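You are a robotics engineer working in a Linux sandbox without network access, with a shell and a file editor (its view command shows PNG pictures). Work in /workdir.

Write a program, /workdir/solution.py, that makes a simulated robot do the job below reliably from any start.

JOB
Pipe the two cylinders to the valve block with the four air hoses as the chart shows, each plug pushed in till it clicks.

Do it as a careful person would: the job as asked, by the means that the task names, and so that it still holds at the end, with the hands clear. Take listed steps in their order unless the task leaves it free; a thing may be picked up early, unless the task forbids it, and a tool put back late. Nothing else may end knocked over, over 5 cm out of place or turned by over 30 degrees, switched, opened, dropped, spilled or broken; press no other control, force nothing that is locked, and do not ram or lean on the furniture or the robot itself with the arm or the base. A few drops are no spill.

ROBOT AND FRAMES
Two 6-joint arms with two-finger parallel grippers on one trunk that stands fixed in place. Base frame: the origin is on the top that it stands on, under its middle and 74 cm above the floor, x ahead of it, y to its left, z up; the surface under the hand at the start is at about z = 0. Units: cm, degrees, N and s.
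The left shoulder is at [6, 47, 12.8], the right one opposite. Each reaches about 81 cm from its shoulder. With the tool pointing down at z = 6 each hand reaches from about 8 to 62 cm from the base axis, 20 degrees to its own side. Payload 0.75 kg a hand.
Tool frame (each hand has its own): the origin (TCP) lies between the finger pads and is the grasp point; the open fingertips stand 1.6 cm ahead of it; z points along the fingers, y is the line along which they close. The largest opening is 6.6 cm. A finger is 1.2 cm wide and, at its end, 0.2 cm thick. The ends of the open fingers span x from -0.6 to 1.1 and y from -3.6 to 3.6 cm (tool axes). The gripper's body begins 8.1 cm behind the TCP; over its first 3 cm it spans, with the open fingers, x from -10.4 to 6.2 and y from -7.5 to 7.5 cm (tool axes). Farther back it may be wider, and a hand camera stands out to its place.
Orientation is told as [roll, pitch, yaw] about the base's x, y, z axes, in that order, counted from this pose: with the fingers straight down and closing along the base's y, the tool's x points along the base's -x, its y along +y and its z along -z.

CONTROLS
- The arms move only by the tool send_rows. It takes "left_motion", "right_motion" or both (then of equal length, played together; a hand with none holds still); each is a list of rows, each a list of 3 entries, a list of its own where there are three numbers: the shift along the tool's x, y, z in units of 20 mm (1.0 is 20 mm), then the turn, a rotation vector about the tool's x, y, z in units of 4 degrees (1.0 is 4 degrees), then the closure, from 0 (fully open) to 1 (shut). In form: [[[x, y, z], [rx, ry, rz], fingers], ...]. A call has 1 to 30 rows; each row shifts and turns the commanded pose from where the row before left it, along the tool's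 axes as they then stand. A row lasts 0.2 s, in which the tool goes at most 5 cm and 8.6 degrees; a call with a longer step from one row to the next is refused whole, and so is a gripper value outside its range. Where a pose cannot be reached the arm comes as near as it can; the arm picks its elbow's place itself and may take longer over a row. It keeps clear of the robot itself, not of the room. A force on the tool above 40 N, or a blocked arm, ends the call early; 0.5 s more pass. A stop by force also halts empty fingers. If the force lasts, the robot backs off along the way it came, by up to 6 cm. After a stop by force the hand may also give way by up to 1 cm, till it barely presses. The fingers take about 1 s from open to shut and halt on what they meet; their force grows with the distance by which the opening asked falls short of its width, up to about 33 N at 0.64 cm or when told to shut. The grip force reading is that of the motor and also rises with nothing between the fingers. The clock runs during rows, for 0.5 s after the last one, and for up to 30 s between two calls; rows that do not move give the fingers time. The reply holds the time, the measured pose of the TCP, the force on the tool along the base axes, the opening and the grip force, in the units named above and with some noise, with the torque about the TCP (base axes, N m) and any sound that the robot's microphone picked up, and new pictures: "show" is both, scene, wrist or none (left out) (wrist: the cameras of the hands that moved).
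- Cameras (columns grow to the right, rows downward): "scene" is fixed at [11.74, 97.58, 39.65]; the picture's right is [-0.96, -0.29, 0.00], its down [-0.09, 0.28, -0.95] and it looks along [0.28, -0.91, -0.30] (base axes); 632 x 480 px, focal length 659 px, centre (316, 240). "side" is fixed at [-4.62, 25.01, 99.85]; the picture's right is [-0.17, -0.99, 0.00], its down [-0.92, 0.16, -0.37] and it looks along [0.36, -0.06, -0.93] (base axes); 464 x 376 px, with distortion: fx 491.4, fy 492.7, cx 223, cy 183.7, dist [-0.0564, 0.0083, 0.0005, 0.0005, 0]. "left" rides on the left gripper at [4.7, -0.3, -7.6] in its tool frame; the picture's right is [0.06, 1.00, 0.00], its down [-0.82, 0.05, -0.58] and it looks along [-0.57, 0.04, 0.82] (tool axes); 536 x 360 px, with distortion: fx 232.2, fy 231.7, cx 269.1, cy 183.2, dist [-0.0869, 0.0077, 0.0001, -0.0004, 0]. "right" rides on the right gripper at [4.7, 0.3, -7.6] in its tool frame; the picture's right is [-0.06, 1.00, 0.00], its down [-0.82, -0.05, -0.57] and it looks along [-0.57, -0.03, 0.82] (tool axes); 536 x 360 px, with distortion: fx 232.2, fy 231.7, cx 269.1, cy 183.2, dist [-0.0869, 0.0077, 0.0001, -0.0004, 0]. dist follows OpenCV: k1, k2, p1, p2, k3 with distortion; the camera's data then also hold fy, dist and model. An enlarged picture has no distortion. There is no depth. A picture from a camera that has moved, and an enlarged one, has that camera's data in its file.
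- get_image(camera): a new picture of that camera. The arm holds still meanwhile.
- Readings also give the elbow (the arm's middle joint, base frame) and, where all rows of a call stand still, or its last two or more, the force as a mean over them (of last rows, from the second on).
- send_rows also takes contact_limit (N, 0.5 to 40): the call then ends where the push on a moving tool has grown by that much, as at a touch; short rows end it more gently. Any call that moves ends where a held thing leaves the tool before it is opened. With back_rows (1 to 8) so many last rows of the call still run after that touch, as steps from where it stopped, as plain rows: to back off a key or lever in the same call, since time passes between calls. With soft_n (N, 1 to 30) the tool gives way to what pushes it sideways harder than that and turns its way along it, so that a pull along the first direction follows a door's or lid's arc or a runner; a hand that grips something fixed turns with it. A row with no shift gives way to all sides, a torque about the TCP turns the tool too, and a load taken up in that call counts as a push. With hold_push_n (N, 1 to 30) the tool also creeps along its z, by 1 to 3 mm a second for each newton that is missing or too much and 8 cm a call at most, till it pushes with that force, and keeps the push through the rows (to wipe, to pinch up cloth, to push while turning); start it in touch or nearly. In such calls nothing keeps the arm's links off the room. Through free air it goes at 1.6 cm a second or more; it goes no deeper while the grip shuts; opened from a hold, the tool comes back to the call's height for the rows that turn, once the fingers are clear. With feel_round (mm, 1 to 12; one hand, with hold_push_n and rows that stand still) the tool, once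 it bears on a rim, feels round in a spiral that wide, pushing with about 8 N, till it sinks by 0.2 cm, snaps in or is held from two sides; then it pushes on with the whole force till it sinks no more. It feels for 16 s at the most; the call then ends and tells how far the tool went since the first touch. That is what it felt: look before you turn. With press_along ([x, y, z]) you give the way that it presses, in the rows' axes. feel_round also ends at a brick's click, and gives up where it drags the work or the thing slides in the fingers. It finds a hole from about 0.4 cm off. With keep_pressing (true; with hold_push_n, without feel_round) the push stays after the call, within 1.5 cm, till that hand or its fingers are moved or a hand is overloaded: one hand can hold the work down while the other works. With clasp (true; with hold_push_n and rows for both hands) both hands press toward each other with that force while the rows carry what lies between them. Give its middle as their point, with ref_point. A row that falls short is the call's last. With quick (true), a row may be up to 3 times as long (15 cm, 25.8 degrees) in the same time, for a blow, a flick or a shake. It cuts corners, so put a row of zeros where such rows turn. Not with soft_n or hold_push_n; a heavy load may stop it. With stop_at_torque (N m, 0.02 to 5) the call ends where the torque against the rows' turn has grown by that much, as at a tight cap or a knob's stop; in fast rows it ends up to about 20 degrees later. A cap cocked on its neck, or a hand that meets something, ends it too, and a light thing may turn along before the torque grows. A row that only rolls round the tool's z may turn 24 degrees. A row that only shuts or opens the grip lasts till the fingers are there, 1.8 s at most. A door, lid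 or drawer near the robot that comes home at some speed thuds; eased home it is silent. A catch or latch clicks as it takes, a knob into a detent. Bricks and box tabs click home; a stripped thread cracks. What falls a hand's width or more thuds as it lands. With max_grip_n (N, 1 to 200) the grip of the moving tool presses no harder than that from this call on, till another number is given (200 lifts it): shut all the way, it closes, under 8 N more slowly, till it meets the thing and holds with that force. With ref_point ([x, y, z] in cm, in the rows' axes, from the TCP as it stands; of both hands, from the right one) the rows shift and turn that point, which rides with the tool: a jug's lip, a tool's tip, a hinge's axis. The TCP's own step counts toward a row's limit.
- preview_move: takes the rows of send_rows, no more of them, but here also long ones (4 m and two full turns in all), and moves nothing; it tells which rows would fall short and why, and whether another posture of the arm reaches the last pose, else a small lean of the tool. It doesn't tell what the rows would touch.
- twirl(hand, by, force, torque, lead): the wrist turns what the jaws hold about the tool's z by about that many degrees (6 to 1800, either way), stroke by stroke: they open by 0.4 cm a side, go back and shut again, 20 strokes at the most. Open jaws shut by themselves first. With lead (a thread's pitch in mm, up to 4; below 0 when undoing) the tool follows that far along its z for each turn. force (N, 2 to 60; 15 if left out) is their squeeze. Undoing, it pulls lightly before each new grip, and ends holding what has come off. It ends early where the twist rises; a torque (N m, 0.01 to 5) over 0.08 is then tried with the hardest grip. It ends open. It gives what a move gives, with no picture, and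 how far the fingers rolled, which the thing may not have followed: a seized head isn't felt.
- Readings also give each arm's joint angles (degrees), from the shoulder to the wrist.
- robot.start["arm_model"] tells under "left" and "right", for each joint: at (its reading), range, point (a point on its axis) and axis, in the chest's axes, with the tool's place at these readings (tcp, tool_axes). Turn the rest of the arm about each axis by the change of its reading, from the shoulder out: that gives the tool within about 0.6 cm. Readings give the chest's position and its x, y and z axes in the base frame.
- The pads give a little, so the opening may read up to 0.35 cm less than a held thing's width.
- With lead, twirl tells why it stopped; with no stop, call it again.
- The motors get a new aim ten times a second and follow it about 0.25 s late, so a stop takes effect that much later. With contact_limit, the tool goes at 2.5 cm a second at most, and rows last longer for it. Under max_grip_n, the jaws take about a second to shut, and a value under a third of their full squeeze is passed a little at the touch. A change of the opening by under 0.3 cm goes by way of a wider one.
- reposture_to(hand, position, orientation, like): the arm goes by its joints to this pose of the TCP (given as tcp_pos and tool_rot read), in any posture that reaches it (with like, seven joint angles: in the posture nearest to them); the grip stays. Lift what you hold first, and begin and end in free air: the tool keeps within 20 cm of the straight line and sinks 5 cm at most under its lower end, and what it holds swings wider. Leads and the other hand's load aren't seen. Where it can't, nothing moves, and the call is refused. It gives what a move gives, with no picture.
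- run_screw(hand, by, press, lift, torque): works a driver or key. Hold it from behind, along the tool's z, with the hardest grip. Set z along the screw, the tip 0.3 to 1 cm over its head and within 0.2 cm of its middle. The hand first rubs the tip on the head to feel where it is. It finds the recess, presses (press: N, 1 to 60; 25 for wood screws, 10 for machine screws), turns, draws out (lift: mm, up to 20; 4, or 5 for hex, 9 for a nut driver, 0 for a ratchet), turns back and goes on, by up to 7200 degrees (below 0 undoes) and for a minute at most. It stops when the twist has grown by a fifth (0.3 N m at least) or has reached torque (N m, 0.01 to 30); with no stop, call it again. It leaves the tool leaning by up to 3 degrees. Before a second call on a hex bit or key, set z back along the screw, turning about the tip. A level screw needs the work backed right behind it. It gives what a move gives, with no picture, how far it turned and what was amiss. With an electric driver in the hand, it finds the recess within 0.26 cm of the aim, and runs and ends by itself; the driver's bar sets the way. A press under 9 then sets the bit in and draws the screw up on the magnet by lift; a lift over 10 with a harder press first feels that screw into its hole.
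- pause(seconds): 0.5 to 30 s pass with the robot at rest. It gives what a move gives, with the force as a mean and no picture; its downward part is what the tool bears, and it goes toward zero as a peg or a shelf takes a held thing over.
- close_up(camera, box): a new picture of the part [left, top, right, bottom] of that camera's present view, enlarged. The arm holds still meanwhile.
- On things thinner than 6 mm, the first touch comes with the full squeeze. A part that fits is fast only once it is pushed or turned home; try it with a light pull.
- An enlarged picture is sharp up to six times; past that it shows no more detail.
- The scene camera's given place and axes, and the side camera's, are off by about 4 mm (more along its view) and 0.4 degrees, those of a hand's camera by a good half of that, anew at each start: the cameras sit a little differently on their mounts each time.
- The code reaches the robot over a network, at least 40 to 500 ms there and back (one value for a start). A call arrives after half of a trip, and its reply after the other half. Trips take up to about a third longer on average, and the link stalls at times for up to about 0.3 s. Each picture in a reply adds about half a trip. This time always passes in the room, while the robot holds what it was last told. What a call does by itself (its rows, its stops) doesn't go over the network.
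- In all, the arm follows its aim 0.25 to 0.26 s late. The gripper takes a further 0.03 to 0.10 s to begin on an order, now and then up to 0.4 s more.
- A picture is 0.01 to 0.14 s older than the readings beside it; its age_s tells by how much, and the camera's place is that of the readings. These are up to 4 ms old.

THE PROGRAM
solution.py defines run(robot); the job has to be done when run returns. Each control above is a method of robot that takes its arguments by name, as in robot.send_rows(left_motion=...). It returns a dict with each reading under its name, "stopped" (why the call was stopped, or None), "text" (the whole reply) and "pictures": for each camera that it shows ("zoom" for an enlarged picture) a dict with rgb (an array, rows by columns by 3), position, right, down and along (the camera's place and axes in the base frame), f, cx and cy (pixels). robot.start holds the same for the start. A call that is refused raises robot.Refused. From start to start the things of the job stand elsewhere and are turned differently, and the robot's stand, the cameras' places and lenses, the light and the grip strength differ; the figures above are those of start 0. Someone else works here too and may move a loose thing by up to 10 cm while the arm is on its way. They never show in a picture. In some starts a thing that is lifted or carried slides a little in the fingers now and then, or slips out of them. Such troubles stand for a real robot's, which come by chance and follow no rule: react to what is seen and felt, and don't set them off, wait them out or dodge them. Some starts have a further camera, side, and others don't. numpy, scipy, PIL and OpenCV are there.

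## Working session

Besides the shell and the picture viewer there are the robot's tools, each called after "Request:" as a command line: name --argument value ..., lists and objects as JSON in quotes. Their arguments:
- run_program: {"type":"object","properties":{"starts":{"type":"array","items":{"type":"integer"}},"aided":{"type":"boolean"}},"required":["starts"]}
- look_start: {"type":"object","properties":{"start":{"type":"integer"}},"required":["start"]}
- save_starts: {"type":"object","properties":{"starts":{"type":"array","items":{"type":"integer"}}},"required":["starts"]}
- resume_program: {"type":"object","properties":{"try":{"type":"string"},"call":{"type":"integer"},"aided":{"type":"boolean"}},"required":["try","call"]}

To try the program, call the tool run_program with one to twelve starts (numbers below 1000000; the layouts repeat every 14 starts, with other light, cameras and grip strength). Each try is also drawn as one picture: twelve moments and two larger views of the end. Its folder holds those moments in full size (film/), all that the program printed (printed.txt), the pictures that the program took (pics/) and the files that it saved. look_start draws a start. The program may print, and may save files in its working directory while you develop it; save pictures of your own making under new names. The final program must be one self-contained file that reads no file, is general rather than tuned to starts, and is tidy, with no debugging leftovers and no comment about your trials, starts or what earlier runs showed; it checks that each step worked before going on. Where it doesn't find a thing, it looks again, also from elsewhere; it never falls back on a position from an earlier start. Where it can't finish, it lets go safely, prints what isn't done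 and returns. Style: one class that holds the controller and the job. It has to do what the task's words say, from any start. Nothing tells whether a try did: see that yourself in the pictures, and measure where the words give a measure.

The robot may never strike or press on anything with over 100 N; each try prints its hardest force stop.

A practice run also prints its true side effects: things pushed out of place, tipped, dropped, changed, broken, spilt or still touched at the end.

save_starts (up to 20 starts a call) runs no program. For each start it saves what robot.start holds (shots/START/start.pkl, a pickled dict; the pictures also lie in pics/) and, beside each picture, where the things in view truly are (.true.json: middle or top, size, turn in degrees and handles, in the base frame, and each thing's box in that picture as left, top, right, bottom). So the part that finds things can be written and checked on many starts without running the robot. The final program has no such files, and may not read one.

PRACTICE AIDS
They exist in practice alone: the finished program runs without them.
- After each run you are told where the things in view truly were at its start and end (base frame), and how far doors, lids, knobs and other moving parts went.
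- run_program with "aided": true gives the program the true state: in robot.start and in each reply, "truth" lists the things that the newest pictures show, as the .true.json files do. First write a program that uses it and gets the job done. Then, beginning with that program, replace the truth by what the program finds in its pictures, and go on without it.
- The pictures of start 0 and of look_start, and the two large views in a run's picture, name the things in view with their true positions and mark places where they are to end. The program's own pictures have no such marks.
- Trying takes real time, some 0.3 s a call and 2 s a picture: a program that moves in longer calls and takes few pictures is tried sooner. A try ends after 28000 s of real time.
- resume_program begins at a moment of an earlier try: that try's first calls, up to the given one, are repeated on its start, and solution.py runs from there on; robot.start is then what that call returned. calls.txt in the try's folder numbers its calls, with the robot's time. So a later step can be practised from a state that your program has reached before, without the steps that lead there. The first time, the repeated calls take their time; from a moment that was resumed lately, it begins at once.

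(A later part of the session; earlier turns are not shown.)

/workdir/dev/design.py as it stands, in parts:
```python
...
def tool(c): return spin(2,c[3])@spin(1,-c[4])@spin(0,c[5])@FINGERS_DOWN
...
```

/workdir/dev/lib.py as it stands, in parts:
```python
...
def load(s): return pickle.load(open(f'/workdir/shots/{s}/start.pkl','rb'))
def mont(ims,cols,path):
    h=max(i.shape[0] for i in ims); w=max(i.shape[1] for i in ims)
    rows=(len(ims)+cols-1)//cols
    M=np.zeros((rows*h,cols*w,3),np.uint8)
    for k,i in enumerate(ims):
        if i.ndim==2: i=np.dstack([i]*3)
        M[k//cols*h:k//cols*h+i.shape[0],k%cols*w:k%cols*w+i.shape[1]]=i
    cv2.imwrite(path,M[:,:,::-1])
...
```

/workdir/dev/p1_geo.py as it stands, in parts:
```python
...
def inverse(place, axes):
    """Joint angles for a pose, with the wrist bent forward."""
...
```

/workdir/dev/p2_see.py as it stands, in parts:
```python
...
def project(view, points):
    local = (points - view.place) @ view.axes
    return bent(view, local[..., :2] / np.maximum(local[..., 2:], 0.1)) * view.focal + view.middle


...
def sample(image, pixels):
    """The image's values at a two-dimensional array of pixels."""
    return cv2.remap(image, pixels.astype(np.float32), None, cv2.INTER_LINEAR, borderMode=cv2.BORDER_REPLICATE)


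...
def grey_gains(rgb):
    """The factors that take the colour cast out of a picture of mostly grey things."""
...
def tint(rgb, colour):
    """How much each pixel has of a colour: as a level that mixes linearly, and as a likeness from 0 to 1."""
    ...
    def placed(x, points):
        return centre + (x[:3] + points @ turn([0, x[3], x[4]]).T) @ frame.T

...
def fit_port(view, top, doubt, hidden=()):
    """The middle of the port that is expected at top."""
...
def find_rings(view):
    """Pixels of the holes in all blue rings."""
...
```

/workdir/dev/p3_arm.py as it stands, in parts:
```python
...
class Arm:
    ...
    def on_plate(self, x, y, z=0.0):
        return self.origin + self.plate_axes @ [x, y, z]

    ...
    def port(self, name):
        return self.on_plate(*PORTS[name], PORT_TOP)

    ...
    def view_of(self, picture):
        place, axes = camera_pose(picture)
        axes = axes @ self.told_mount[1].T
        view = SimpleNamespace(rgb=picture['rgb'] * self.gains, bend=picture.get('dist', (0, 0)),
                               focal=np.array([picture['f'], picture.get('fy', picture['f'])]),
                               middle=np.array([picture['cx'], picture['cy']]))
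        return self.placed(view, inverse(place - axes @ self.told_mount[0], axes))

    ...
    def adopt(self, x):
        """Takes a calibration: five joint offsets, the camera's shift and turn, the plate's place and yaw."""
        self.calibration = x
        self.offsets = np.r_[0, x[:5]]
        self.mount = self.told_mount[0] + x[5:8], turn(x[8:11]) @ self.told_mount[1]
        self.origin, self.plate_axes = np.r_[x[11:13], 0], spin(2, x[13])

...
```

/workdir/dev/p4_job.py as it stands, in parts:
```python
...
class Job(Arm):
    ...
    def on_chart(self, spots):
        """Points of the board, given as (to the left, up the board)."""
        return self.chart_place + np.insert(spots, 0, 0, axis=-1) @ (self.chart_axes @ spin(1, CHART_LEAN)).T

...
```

View /workdir/v/a.png

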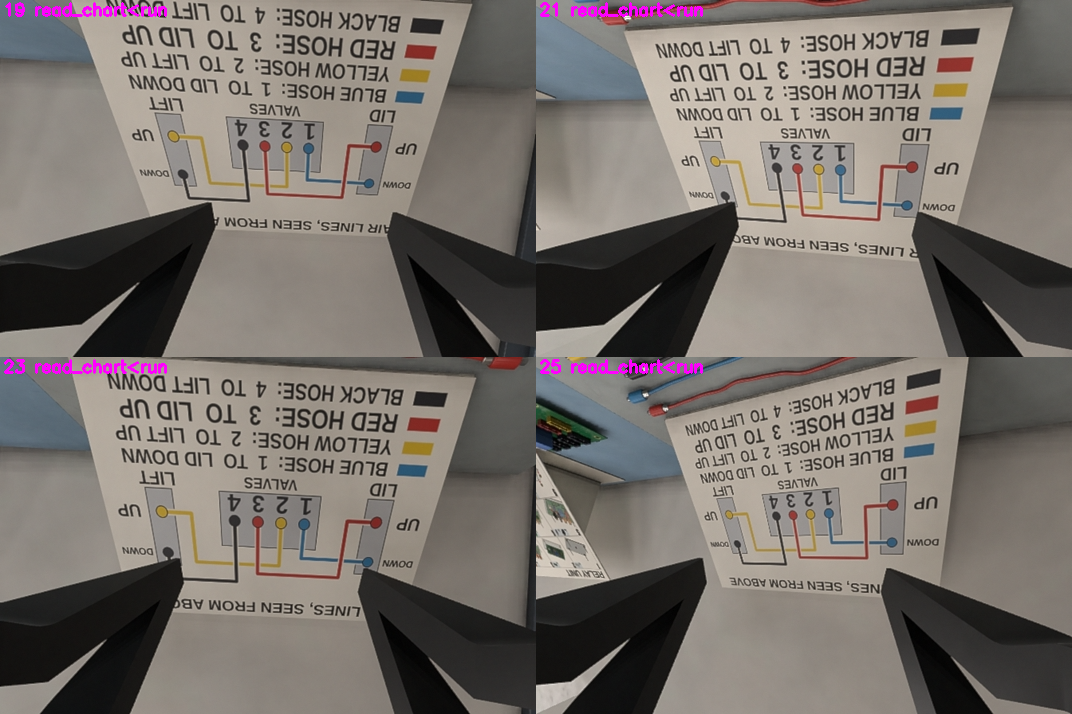

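```bash
cd /workdir/dev; cat > off2.py <<'EOF'
from devlog import *
import glob
from lib import mont,load
def logof(run): return pickle.load(open(sorted(glob.glob(f'/workdir/runs/{run}*'))[0]+'/log.pkl','rb'))
def restore(run,cls=Job):
    L=logof(run);n=int(sorted(glob.glob(f'/workdir/runs/{run}*'))[0].split('start')[1]);a=cls(SimpleNamespace(start=load(n%14)));a.note=lambda *w,**k:None
    a.gains=grey_gains([o for o in L if o.get('pictures')][1]['pictures']['left']['rgb'])
    a.adopt(L[-1]['cal']);a.chart_place,a.chart_axes=a.on_plate(CHART_EDGE,0),a.plate_axes
    return a,L
def at(a,L,i):
    a.now=[x for x in L[:i] if 'left_gripper_width' in x][-1];a.seated=L[i-1]['seated'];a.adopt(L[i-1]['cal'])
    return a.view_of(list(L[i-1]['pictures'].values())[0])
EOF
python - <<'EOF'
from off2 import *
a,L=restore('014')
ims=[]
for i in(19,21,23,25):
    v=at(a,L,i);Y,S=np.meshgrid(np.arange(24,-24,-1/14),np.arange(32,-3,-1/14))
    im=np.clip(sample(v.rgb,project(v,a.on_chart(np.stack([Y,S],-1)))),0,255).astype(np.uint8)
    for y,s in CHART_DOTS.values(): cv2.circle(im,(int((24-y)*14),int((32-s)*14)),10,(0,255,0),1)
    ims.append(im);print([t for t in L[i-1]['truth'] if 'chart' in t['name']])
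mont(ims,2,'/workdir/v/a.png')
for i in range(44,66):
    o=L[i]
    if o['call']=='send_rows': print(i+1,o['time'],np.array(o['left_joint angles']),inverse(*(np.array(o['left_tcp_pos']),Rotation.from_euler('xyz',o['left_tool_rot'],degrees=True).as_matrix()@FINGERS_DOWN)),np.array(o['args']['left_motion'][0][0]),np.array(o['args']['left_motion'][0][1]))
    else: print(i+1,'   pic',at(a,L,i+1).read)
EOF
```

```text
[]
[]
[]
[]
45 70.2 [ 74.3  23.6   0.  100.5 -76.5  39.9 103. ] [ 74.35  23.59 100.56 -76.67  39.95 103.17] [ 0.76 -0.1   0.93] [-0.28  0.27 -0.16]
46    pic [ 74.33  23.53 100.56 -76.73  39.93 103.21]
47 71.7 [ 73.6  25.8   0.   99.  -76.8  39.9 103. ] [ 73.55  25.83  99.09 -76.99  39.79 103.21] [0.3  0.04 0.69] [-0.23  0.14  0.03]
48 72.6 [ 73.2  26.6   0.   98.6 -76.6  39.6 102.7] [ 73.19  26.68  98.58 -76.8   39.64 102.98] [0.15 0.02 0.25] [-0.09  0.07  0.02]
49    pic [ 73.2   26.6   98.6  -76.79  39.64 102.96]
50 74.1 [ 73.2  27.2   0.   98.1 -76.6  39.6 102.7] [ 73.2   27.15  98.06 -76.58  39.66 102.73] [ 0.11 -0.08  0.04] [0.01 0.03 0.06]
51 75.0 [ 73.2  27.2   0.   98.1 -76.6  39.7 103.1] [ 73.16  27.11  98.13 -76.75  39.64 103.2 ] [-0.22  0.01 -0.26] [ 0.08 -0.09 -0.06]
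52 75.9 [ 73.3  27.2   0.   98.1 -76.4  39.7 102.5] [ 73.28  27.17  97.98 -76.3   39.83 102.46] [ 0.1  -0.01 -0.05] [0.01 0.04 0.06]
53 76.8 [ 73.4  27.2   0.   98.4 -76.5  39.7 102.9] [ 73.41  27.17  98.46 -76.69  39.7  103.12] [ 0.07  0.01 -0.03] [0.   0.03 0.04]
54 77.8 [ 73.4  27.1   0.   98.4 -76.1  39.8 102.3] [ 73.44  27.19  98.33 -76.07  39.88 102.29] [-0.21  0.03  0.  ] [ 0.   -0.08 -0.11]
55 78.6 [ 73.4  27.1   0.   98.4 -76.3  39.8 102.6] [ 73.4   27.14  98.43 -76.47  39.75 102.73] [-0.15 -0.02 -0.02] [ 0.02 -0.06 -0.07]
56 79.6 [ 73.4  27.2   0.   98.2 -76.2  39.8 102.2] [ 73.41  27.15  98.25 -76.32  39.74 102.34] [ 0.51 -0.    0.36] [-0.13  0.21  0.18]
57 80.5 [ 73.4  27.5   0.   98.2 -76.7  39.8 102.8] [ 73.38  27.47  98.1  -76.64  39.76 102.79] [0.11 0.01 0.1 ] [-0.04  0.05  0.04]
58 81.4 [ 73.4  27.5   0.   98.1 -76.7  39.8 102.7] [ 73.37  27.49  98.09 -76.69  39.71 102.67] [0.31 0.11 0.08] [-0.08  0.14  0.13]
59 82.3 [ 73.4  27.8   0.   97.6 -76.5  39.9 102.2] [ 73.42  27.83  97.63 -76.65  39.98 102.37] [-0.07 -0.1   0.07] [ 0.03 -0.04 -0.04]
60 83.2 [ 73.6  27.1   0.   98.8 -76.9  40.  103.1] [ 73.54  27.14  98.84 -77.04  39.96 103.22] [-0.4   0.19 -0.65] [ 0.14 -0.15 -0.1 ]
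61 84.1 [ 73.6  27.4   0.   98.4 -76.9  40.  103.2] [ 73.54  27.35  98.41 -76.92  39.97 103.23] [ 0.13 -0.27  0.38] [-0.01  0.02  0.02]
62    pic [ 73.62  27.32  98.5  -77.09  40.08 103.49]
63 85.6 [ 73.4  26.7   0.   98.3 -76.7  40.  102.7] [ 73.41  26.73  98.24 -76.62  40.16 102.69] [-0.75  0.21 -0.49] [ 0.11 -0.29 -0.3 ]
64    pic [ 73.38  26.68  98.38 -76.88  40.06 102.96]
65 87.3 [ 72.3  24.4   0.  103.3 -88.   35.  111.6] [ 72.25  24.41 103.28 -88.06  34.97 111.72] [-0.04  0.05 -0.08] [ 0.64 -0.41  0.21]
66 88.2 [ 72.2  24.4   0.  103.7 -88.9  34.5 112.2] [ 72.2   24.4  103.72 -88.88  34.44 112.19] [0.7  0.03 0.37] [-0.14  0.31  0.24]
```

View /workdir/v/a.png

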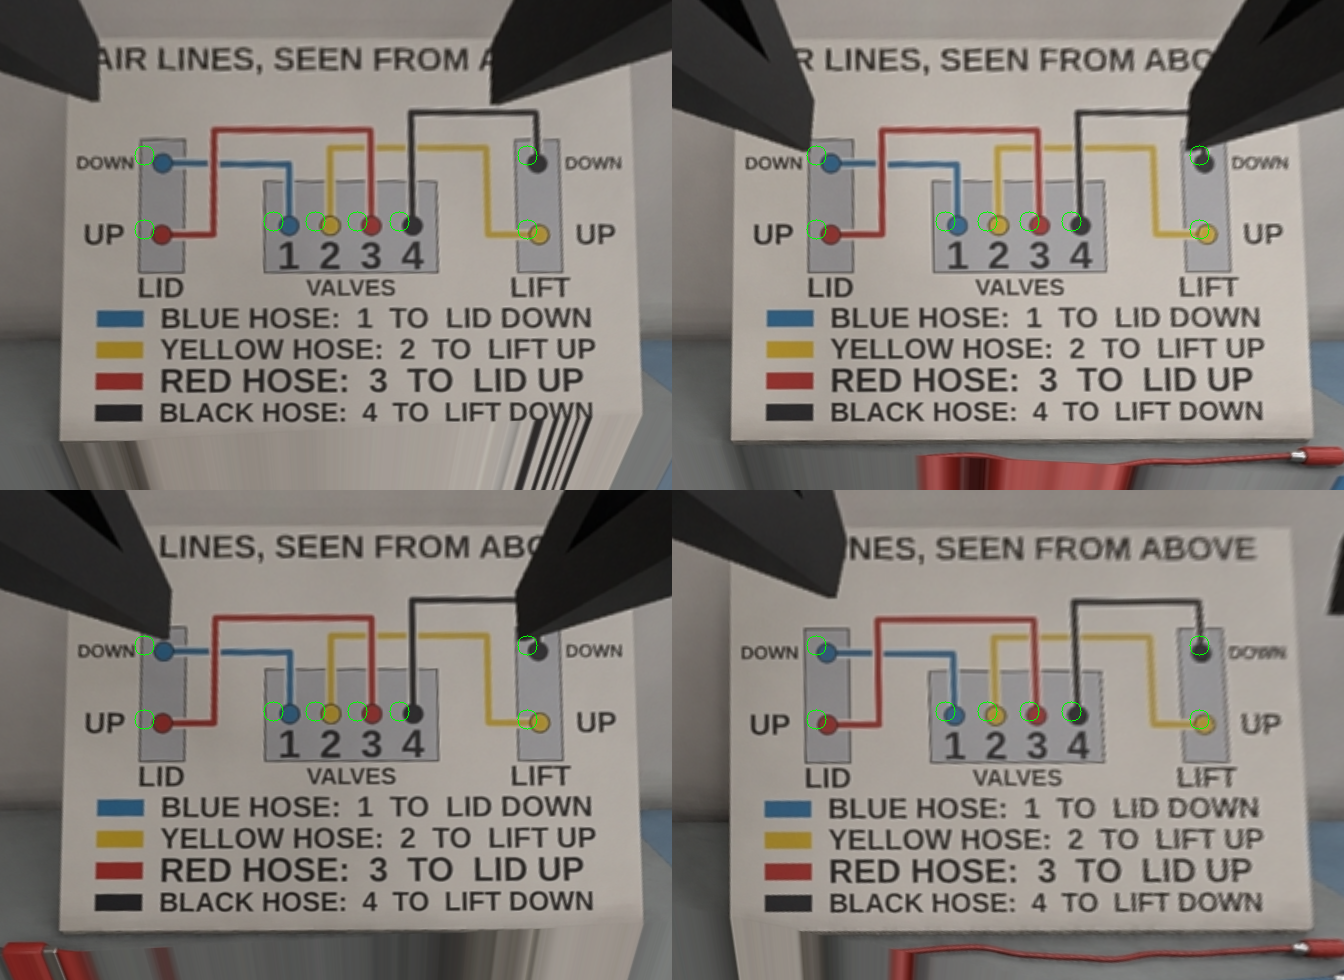

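```bash
cd /workdir/dev; cat > ba1.py <<'EOF'
from off2 import *
a,L=restore('014');O=[];ims=[]
for i,o in enumerate(L,1):
    if not o.get('pictures'): continue
    v=at(a,L,i);a.adopt(L[-1]['cal']);v=a.placed(v,v.read)
    P=np.array([a.port(n) for n in PORTS]);U=project(v,P)
    if 'left' in o['pictures']:
        R=find_rings(v)
        if not len(R): continue
        D=np.linalg.norm(U[:,None]-R,axis=2);k=np.nonzero(D.min(1)<9)[0]
        if len(k):
            if i<18:
                im=np.clip(v.rgb,0,255).astype(np.uint8).copy()
                for u in R[D.argmin(1)[k]]: cv2.circle(im,tuple(u.round().astype(int)),9,(255,0,255),1)
                ims.append(im)
            v.rgb=None;O.append((i,'w',v,[list(PORTS)[j] for j in k],R[D.argmin(1)[k]]))
    elif o['tag'].startswith('sight_port') and i%3==0:
        n=min(PORTS,key=lambda n:np.linalg.norm(a.port(n)-v.tool[0]));ft=fit_port(v,a.port(n),.8)
        if ft.support>.85: v.rgb=None;O.append((i,'z',v,[n],project(v,ft.centre[None])))
pickle.dump((O,L[-1]['cal']),open('/tmp/O.pkl','wb'));print(len(O),sum(o[1]=='z' for o in O));mont(ims,3,'/workdir/v/a.png')
EOF
python ba1.py
cat > ba2.py <<'EOF'
from off2 import *
O,cal=pickle.load(open('/tmp/O.pkl','rb'));a=Job(SimpleNamespace(start=load(7)))
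def res(x,S):
    a.adopt(x[:14]);return [(project(a.placed(v,v.read),np.array([a.port(n) for n in N]))-U)*(1 if k=='w' else .25) for i,k,v,N,U in S]
def fit(S):
    sp=np.r_[0.7, 0.7, 4, 4, 4, [0.25] * 3, [0.3] * 3, 1e3, 1e3, 1e3]
    f=least_squares(lambda x:np.r_[np.concatenate(res(x,S)).ravel()/.4,x/sp],cal,loss='soft_l1',f_scale=2)
    return f.x,np.sqrt(np.diag(np.linalg.inv(f.jac.T@f.jac)))
for name,S in(('cal',[o for o in O if o[0]<18]),('wide',[o for o in O if o[1]=='w']),('all',O)):
    x,sd=fit(S);r=res(x,O);print(name,x,'\n  sd',sd,'\n  ',[round(np.percentile(abs(np.concatenate([e for e,o in zip(r,O) if t(o)])),75),2) for t in(lambda o:o[0]<18,lambda o:o[1]=='w',lambda o:o[1]=='z')])
for e,o in list(zip(r,O))[:70]: print(o[0],o[1],o[2].read.round(),o[3],e.ravel().round(1))
EOF
python ba2.py | cut -c1-230
```

```text
92 47
cal [ 0.37  0.09 -0.73  0.53  2.04  0.46  0.34 -0.37  0.14 -0.04 -0.05 28.11 15.16  0.19] 
  sd [0.1  0.1  0.04 0.09 0.31 0.04 0.05 0.02 0.1  0.08 0.3  0.02 0.03 0.06] 
   [0.29, 0.48, 0.89]
wide [ 0.24  0.16 -0.71  0.35  2.14  0.53  0.28 -0.32 -0.04 -0.09 -0.04 28.11 15.09  0.26] 
  sd [0.05 0.06 0.02 0.04 0.3  0.02 0.03 0.02 0.04 0.04 0.3  0.01 0.01 0.03] 
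   [0.32, 0.3, 0.81]
all [ 0.2   0.24 -0.7   0.34  2.17  0.47  0.24 -0.32 -0.09 -0.05 -0.04 28.12 15.1   0.3 ] 
  sd [0.03 0.03 0.02 0.02 0.3  0.01 0.03 0.01 0.03 0.03 0.3  0.01 0.01 0.03] 
   [0.25, 0.31, 0.36]
3 w [ 62.  -2.  79.  -1. 103.  62.] ['1', '2', '3', '4', 'LID UP'] [-0.3 -0.1 -0.  -0.3 -0.1 -0.2 -0.2 -0.2 -1.5 -0.3]
5 w [ 54.   4.  71.  -0. 104.  54.] ['1', '2', '3', '4', 'LID DOWN', 'LID UP', 'LIFT UP'] [-0.  -0.2  0.1 -0.2 -0.  -0.2 -0.1 -0.2  0.2  1.3  0.5  0.2 -0.1 -0.2]
7 w [ 46.  19.  75.  -8. 116.  49.] ['1', '2', '3', 'LID DOWN', 'LID UP'] [-0.7 -0.1 -0.9 -0.1 -1.4 -0.2 -0.2  0.1 -0.3  0.1]
9 w [ 60.  34.  49. -10. 115.  55.] ['1', '2', '3', '4', 'LID UP', 'LIFT DOWN', 'LIFT UP'] [ 0.4  0.2  0.5  0.1  0.4  0.2  0.6  0.3  0.2 -0.1  0.4  0.5  0.4  0.1]
11 w [ 41.  -3. 103.  23.  65.  39.] ['1', '2', '3', '4', 'LID DOWN', 'LIFT UP'] [-0.2 -0.1 -0.1 -0.  -0.2 -0.2 -0.2 -0.2  0.1 -0.1  0.1 -0.2]
13 w [ 34.  12.  79.  24. 101.  -8.] ['1', '2', '3', '4', 'LID DOWN', 'LIFT DOWN'] [-0.1  0.1 -0.1  0.1  0.1  0.   0.2 -0.1 -0.2 -0.2  0.3 -0.1]
15 w [ 77. -21. 118. -35.  80.  56.] ['1', '2', '3', '4', 'LID DOWN'] [ 0.   0.3 -0.1  0.2 -0.2  0.1 -0.2 -0.   0.2  0.6]
17 w [ 96. -26. 111. -38.  98.  57.] ['1', '2', '3', '4', 'LID DOWN'] [-0.4  0.1 -0.2 -0.1 -0.4  0.1 -0.3 -0.1  0.   0.2]
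127 w [ 18.   3.  75.   3. 101.  17.] ['LID DOWN'] [0.1 0.2]
144 z [ 74.  24. 102. -81.  39. 108.] ['LIFT DOWN'] [-0.1  0. ]
147 z [ 73.  27.  99. -80.  40. 107.] ['LIFT DOWN'] [0.1 0.3]
162 z [ 73.  26.  99. -81.  39. 108.] ['LIFT DOWN'] [-0.   0.1]
216 z [ 73.  26. 106. -98.  38. 122.] ['LIFT DOWN'] [0.3 0.1]
236 w [ 19.   4.  73.   3. 102.  17.] ['LID DOWN', 'LIFT DOWN'] [ 0.2 -0.1 -0.1 -0.1]
240 w [ 38.  22.  52.  -0. 106.  35.] ['LID DOWN'] [ 0.5 -0.1]
242 w [ 32. -10.  87.   3. 106.  31.] ['1', '2', '3', '4', 'LID DOWN', 'LID UP', 'LIFT UP'] [-0.2  0.5 -0.3  0.5 -0.3  0.4 -0.3  0.4  0.   0.7 -0.3  0.5 -0.4  0.3]
244 w [ 52.  22.  50.   5. 111.  51.] ['1', '2', '3', '4', 'LID DOWN', 'LID UP', 'LIFT DOWN', 'LIFT UP'] [-0.1  0.  -0.1 -0.1 -0.1 -0.1 -0.  -0.1  0.1  0.  -0.1 -0.1 -0.3 -0.  -0.3 -0.2]
252 w [ 55.  -2.  79.   8. 108.  56.] ['1', '2', '3', '4'] [-0.1  0.  -0.1  0.1 -0.   0.  -0.1  0. ]
256 w [ 20.   4.  74.   1. 102.  18.] ['LID DOWN'] [ 0.3 -0.3]
258 w [ 28.  13. 104. -26.  77. -56.] ['LID UP'] [ 0.4 -0.5]
273 z [ 83.  23. 104. -81.  48. 113.] ['LIFT UP'] [-0.  -0.2]
276 z [ 82.  26. 103. -80.  48. 113.] ['LIFT UP'] [-0.2 -0.4]
291 z [ 82.  25. 103. -81.  48. 114.] ['LIFT UP'] [-0.1 -0.4]
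309 z [ 82.  25. 103. -80.  48. 113.] ['LIFT UP'] [-0.3 -0.5]
324 z [ 82.  24. 103. -81.  48. 114.] ['LIFT UP'] [ 0.3 -0.8]
327 z [ 82.  25. 103. -81.  47. 114.] ['LIFT UP'] [-0.3 -0.3]
344 w [ 19.   4.  73.   3. 102.  17.] ['LID DOWN', 'LIFT DOWN'] [ 0.3 -0.2  0.2 -0.2]
381 z [ 81.  23. 106. -84.  43. 112.] ['LIFT UP'] [-0.1 -0.2]
396 z [ 81.  24. 106. -84.  43. 112.] ['LIFT UP'] [ 0.2 -0.3]
399 z [ 81.  23. 106. -83.  43. 112.] ['LIFT UP'] [-0.1 -0.4]
402 z [ 81.  24. 106. -84.  43. 112.] ['LIFT UP'] [-0.2 -0.3]
447 w [ 18.   3.  75.   3. 102.  17.] ['LID DOWN'] [0.5 0.3]
449 w [ 47.  37.  67. -25.  94. -73.] ['1', 'LID DOWN', 'LID UP'] [ 0.5 -0.6 -0.6 -0.8 -0.2 -0.6]
468 z [ 82.  26. 103. -81.  47. 114.] ['LIFT UP'] [-0.2 -0.1]
489 z [ 82.  25. 103. -81.  47. 114.] ['LIFT UP'] [ 0.  -0.3]
507 z [ 82.  25. 104. -81.  47. 115.] ['LIFT UP'] [-0.1 -0.4]
525 z [ 82.  25. 104. -81.  47. 115.] ['LIFT UP'] [ 0.2 -0.4]
540 z [ 82.  26. 104. -81.  47. 115.] ['LIFT UP'] [ 0.  -0.1]
545 w [ 19.   4.  73.   2. 102.  18.] ['LID DOWN'] [ 0.  -0.2]
551 w [ 32. -10.  87.   3. 106.  31.] ['1', '2', '3', 'LID DOWN', 'LID UP', 'LIFT UP'] [-0.3  0.1 -0.5  0.1 -0.4  0.1 -0.1  0.4 -0.1  0.1 -0.7 -0. ]
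553 w [ 52.  22.  49.   5. 111.  52.] ['1', '2', '3', '4', 'LID DOWN', 'LID UP', 'LIFT DOWN', 'LIFT UP'] [-0.1  0.5  0.1 -0.2 -0.   0.2  0.1  0.1 -0.   0.2  0.   0.  -0.1  0.1 -0.1 -0.1]
557 w [ 55.  -3.  80.   8. 107.  55.] ['1', '2', '3', 'LID UP'] [ 0.2  0.2  0.1 -0.  -0.  -0.   0.3 -0.2]
561 w [ 20.   3.  73.   1. 103.  18.] ['LID DOWN'] [0.2 0.1]
576 w [ 38.  22.  51.  -0. 106.  36.] ['LID DOWN'] [ 0.2 -0.3]
583 w [ 19.   3.  74.   1. 102.  18.] ['LID DOWN'] [0.1 0.1]
618 z [  74.   -3.  151. -107.   45.  141.] ['1'] [0.2 0.2]
633 z [  74.   -4.  151. -107.   45.  140.] ['1'] [-0. -0.]
681 w [ 19.   5.  73.   2. 102.  18.] ['LID DOWN'] [ 0.3 -0.1]
750 z [  72.   -4.  151. -109.   43.  142.] ['1'] [0.2 0.2]
765 w [ 20.   5.  73.   2. 103.  18.] ['LID DOWN'] [0.2 0.2]
804 z [  74.   -3.  151. -109.   47.  143.] ['1'] [0.1 0.3]
881 w [ 19.   4.  72.   2. 103.  17.] ['LID DOWN'] [0.1 0.4]
915 z [  78.    7.  136. -100.   47.  134.] ['3'] [0.1 0. ]
974 w [ 19.   5.  73.   2. 103.  17.] ['LID DOWN'] [0.5 0.7]
995 w [ 18.   4.  74.   3. 102.  17.] ['LID DOWN'] [0.7 0.2]
1041 z [ 77.   5. 137. -98.  42. 134.] ['3'] [0.1 0.2]
1044 z [ 69.   3. 124. -46.  36.  81.] ['3'] [-0.1 -0.1]
1097 w [ 19.   4.  74.   2. 102.  18.] ['LID DOWN'] [ 0.2 -0. ]
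1099 w [ 43.  28.  81. -20.  93. -59.] ['3', 'LID DOWN', 'LID UP'] [ 0.8 -1.5 -0.2 -1.3  0.3 -0.9]
1128 z [ 74.  -2. 142. -99.  42. 132.] ['2'] [ 0.1 -0.4]
1131 z [  76.    3.  145. -110.   49.  144.] ['2'] [0.1 0.4]
1161 z [  78.    6.  147. -117.   59.  156.] ['2'] [0.2 0.7]
1191 w [ 19.   4.  74.   2. 102.  17.] ['LID DOWN'] [ 0.2 -0. ]
1282 w [ 20.   4.  73.   2. 103.  18.] ['LID DOWN'] [0.1 0.1]
1284 w [ -7.  -9. 134.  31.  32. 123.] ['LID DOWN'] [ 0.6 -0.5]
1385 w [ 19.   4.  74.   2. 102.  18.] ['LID DOWN'] [0. 0.]
1440 z [  -1.   -8.  145.   59.   64. -135.] ['LID UP'] [0.2 0.1]
1443 z [   8.  -14.  144.   49.   55. -115.] ['LID UP'] [-0.1  0.1]
1474 w [ 20.   5.  72.   1. 103.  18.] ['LID DOWN'] [0.2 0. ]
1494 z [  -6.    7.  140.   62.   79. -149.] ['LID UP'] [-0.5  0.4]
```

View /workdir/v/a.png

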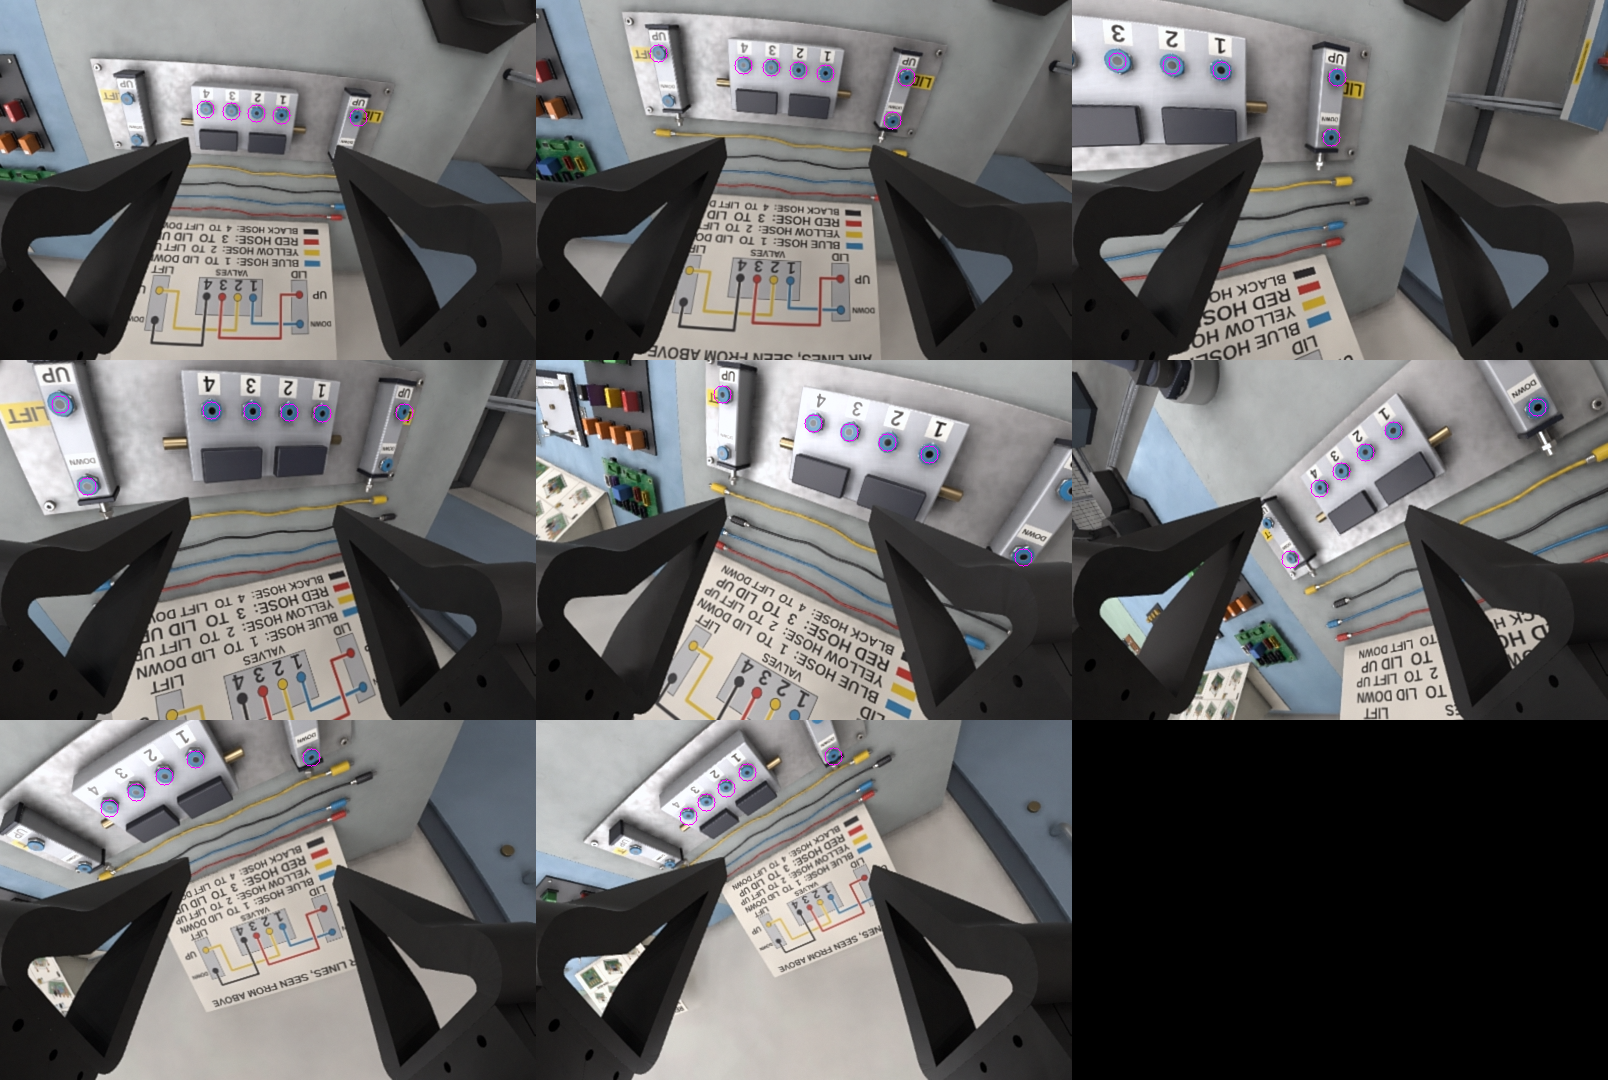

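```bash
cd /workdir/dev; python - <<'EOF'
from off2 import *
a,L=restore('014');ims=[]
for i in(19,25):
    v=at(a,L,i)
    for c in COLOURS: ims.append((tint(v.rgb,c)[1]*255).astype(np.uint8)[:260])
    inks=np.dstack([cv2.GaussianBlur(tint(v.rgb, c)[1], (0, 0), 2.5) for c in COLOURS])
    D=np.array(list(CHART_DOTS.values()));ci=[1,3,2,0,1,2,0,3];home=a.chart_place.copy();best=[]
    for dx in np.arange(-3,3,.2):
        for dy in np.arange(-2,2,.2):
            for dz in(-.6,-.3,0,.3):
                s=sample(inks,project(v,a.on_chart(D+[0,dz])+[dx,dy,0])[None])[0][range(8),ci];best.append((s.sum(),dx,dy,dz,s))
    print(max(best,key=lambda b:b[0]));print(max([b for b in best if b[3]==0],key=lambda b:b[0]))
mont(ims,4,'/workdir/v/a.png')
print([ (i,t) for i,o in enumerate(L) for t in o.get('truth') or [] if 'chart' in t['name']][:1])
EOF
```

```text
(6.8647714, 1.400000000000004, -1.2000000000000002, -0.6, array([0.86, 0.85, 0.91, 0.9 , 0.77, 0.89, 0.83, 0.85], dtype=float32))
(5.6693726, -0.1999999999999975, -1.0000000000000002, 0, array([0.81, 0.82, 0.88, 0.84, 0.45, 0.75, 0.47, 0.64], dtype=float32))
(6.006733, 1.2000000000000037, -1.0000000000000002, -0.6, array([0.8 , 0.75, 0.81, 0.75, 0.79, 0.91, 0.59, 0.61], dtype=float32))
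(5.077776, -0.3999999999999977, -0.40000000000000036, 0, array([0.76, 0.73, 0.79, 0.71, 0.51, 0.74, 0.36, 0.47], dtype=float32))
[(127, {'name': 'air line chart', 'centre': [63.5, 13.8, 13.3], 'size': [42.0, 19.3, 26.5], 'yaw': -90.0, 'tilt': 0, 'foot_top_z': [0.0, 26.5]})]
```

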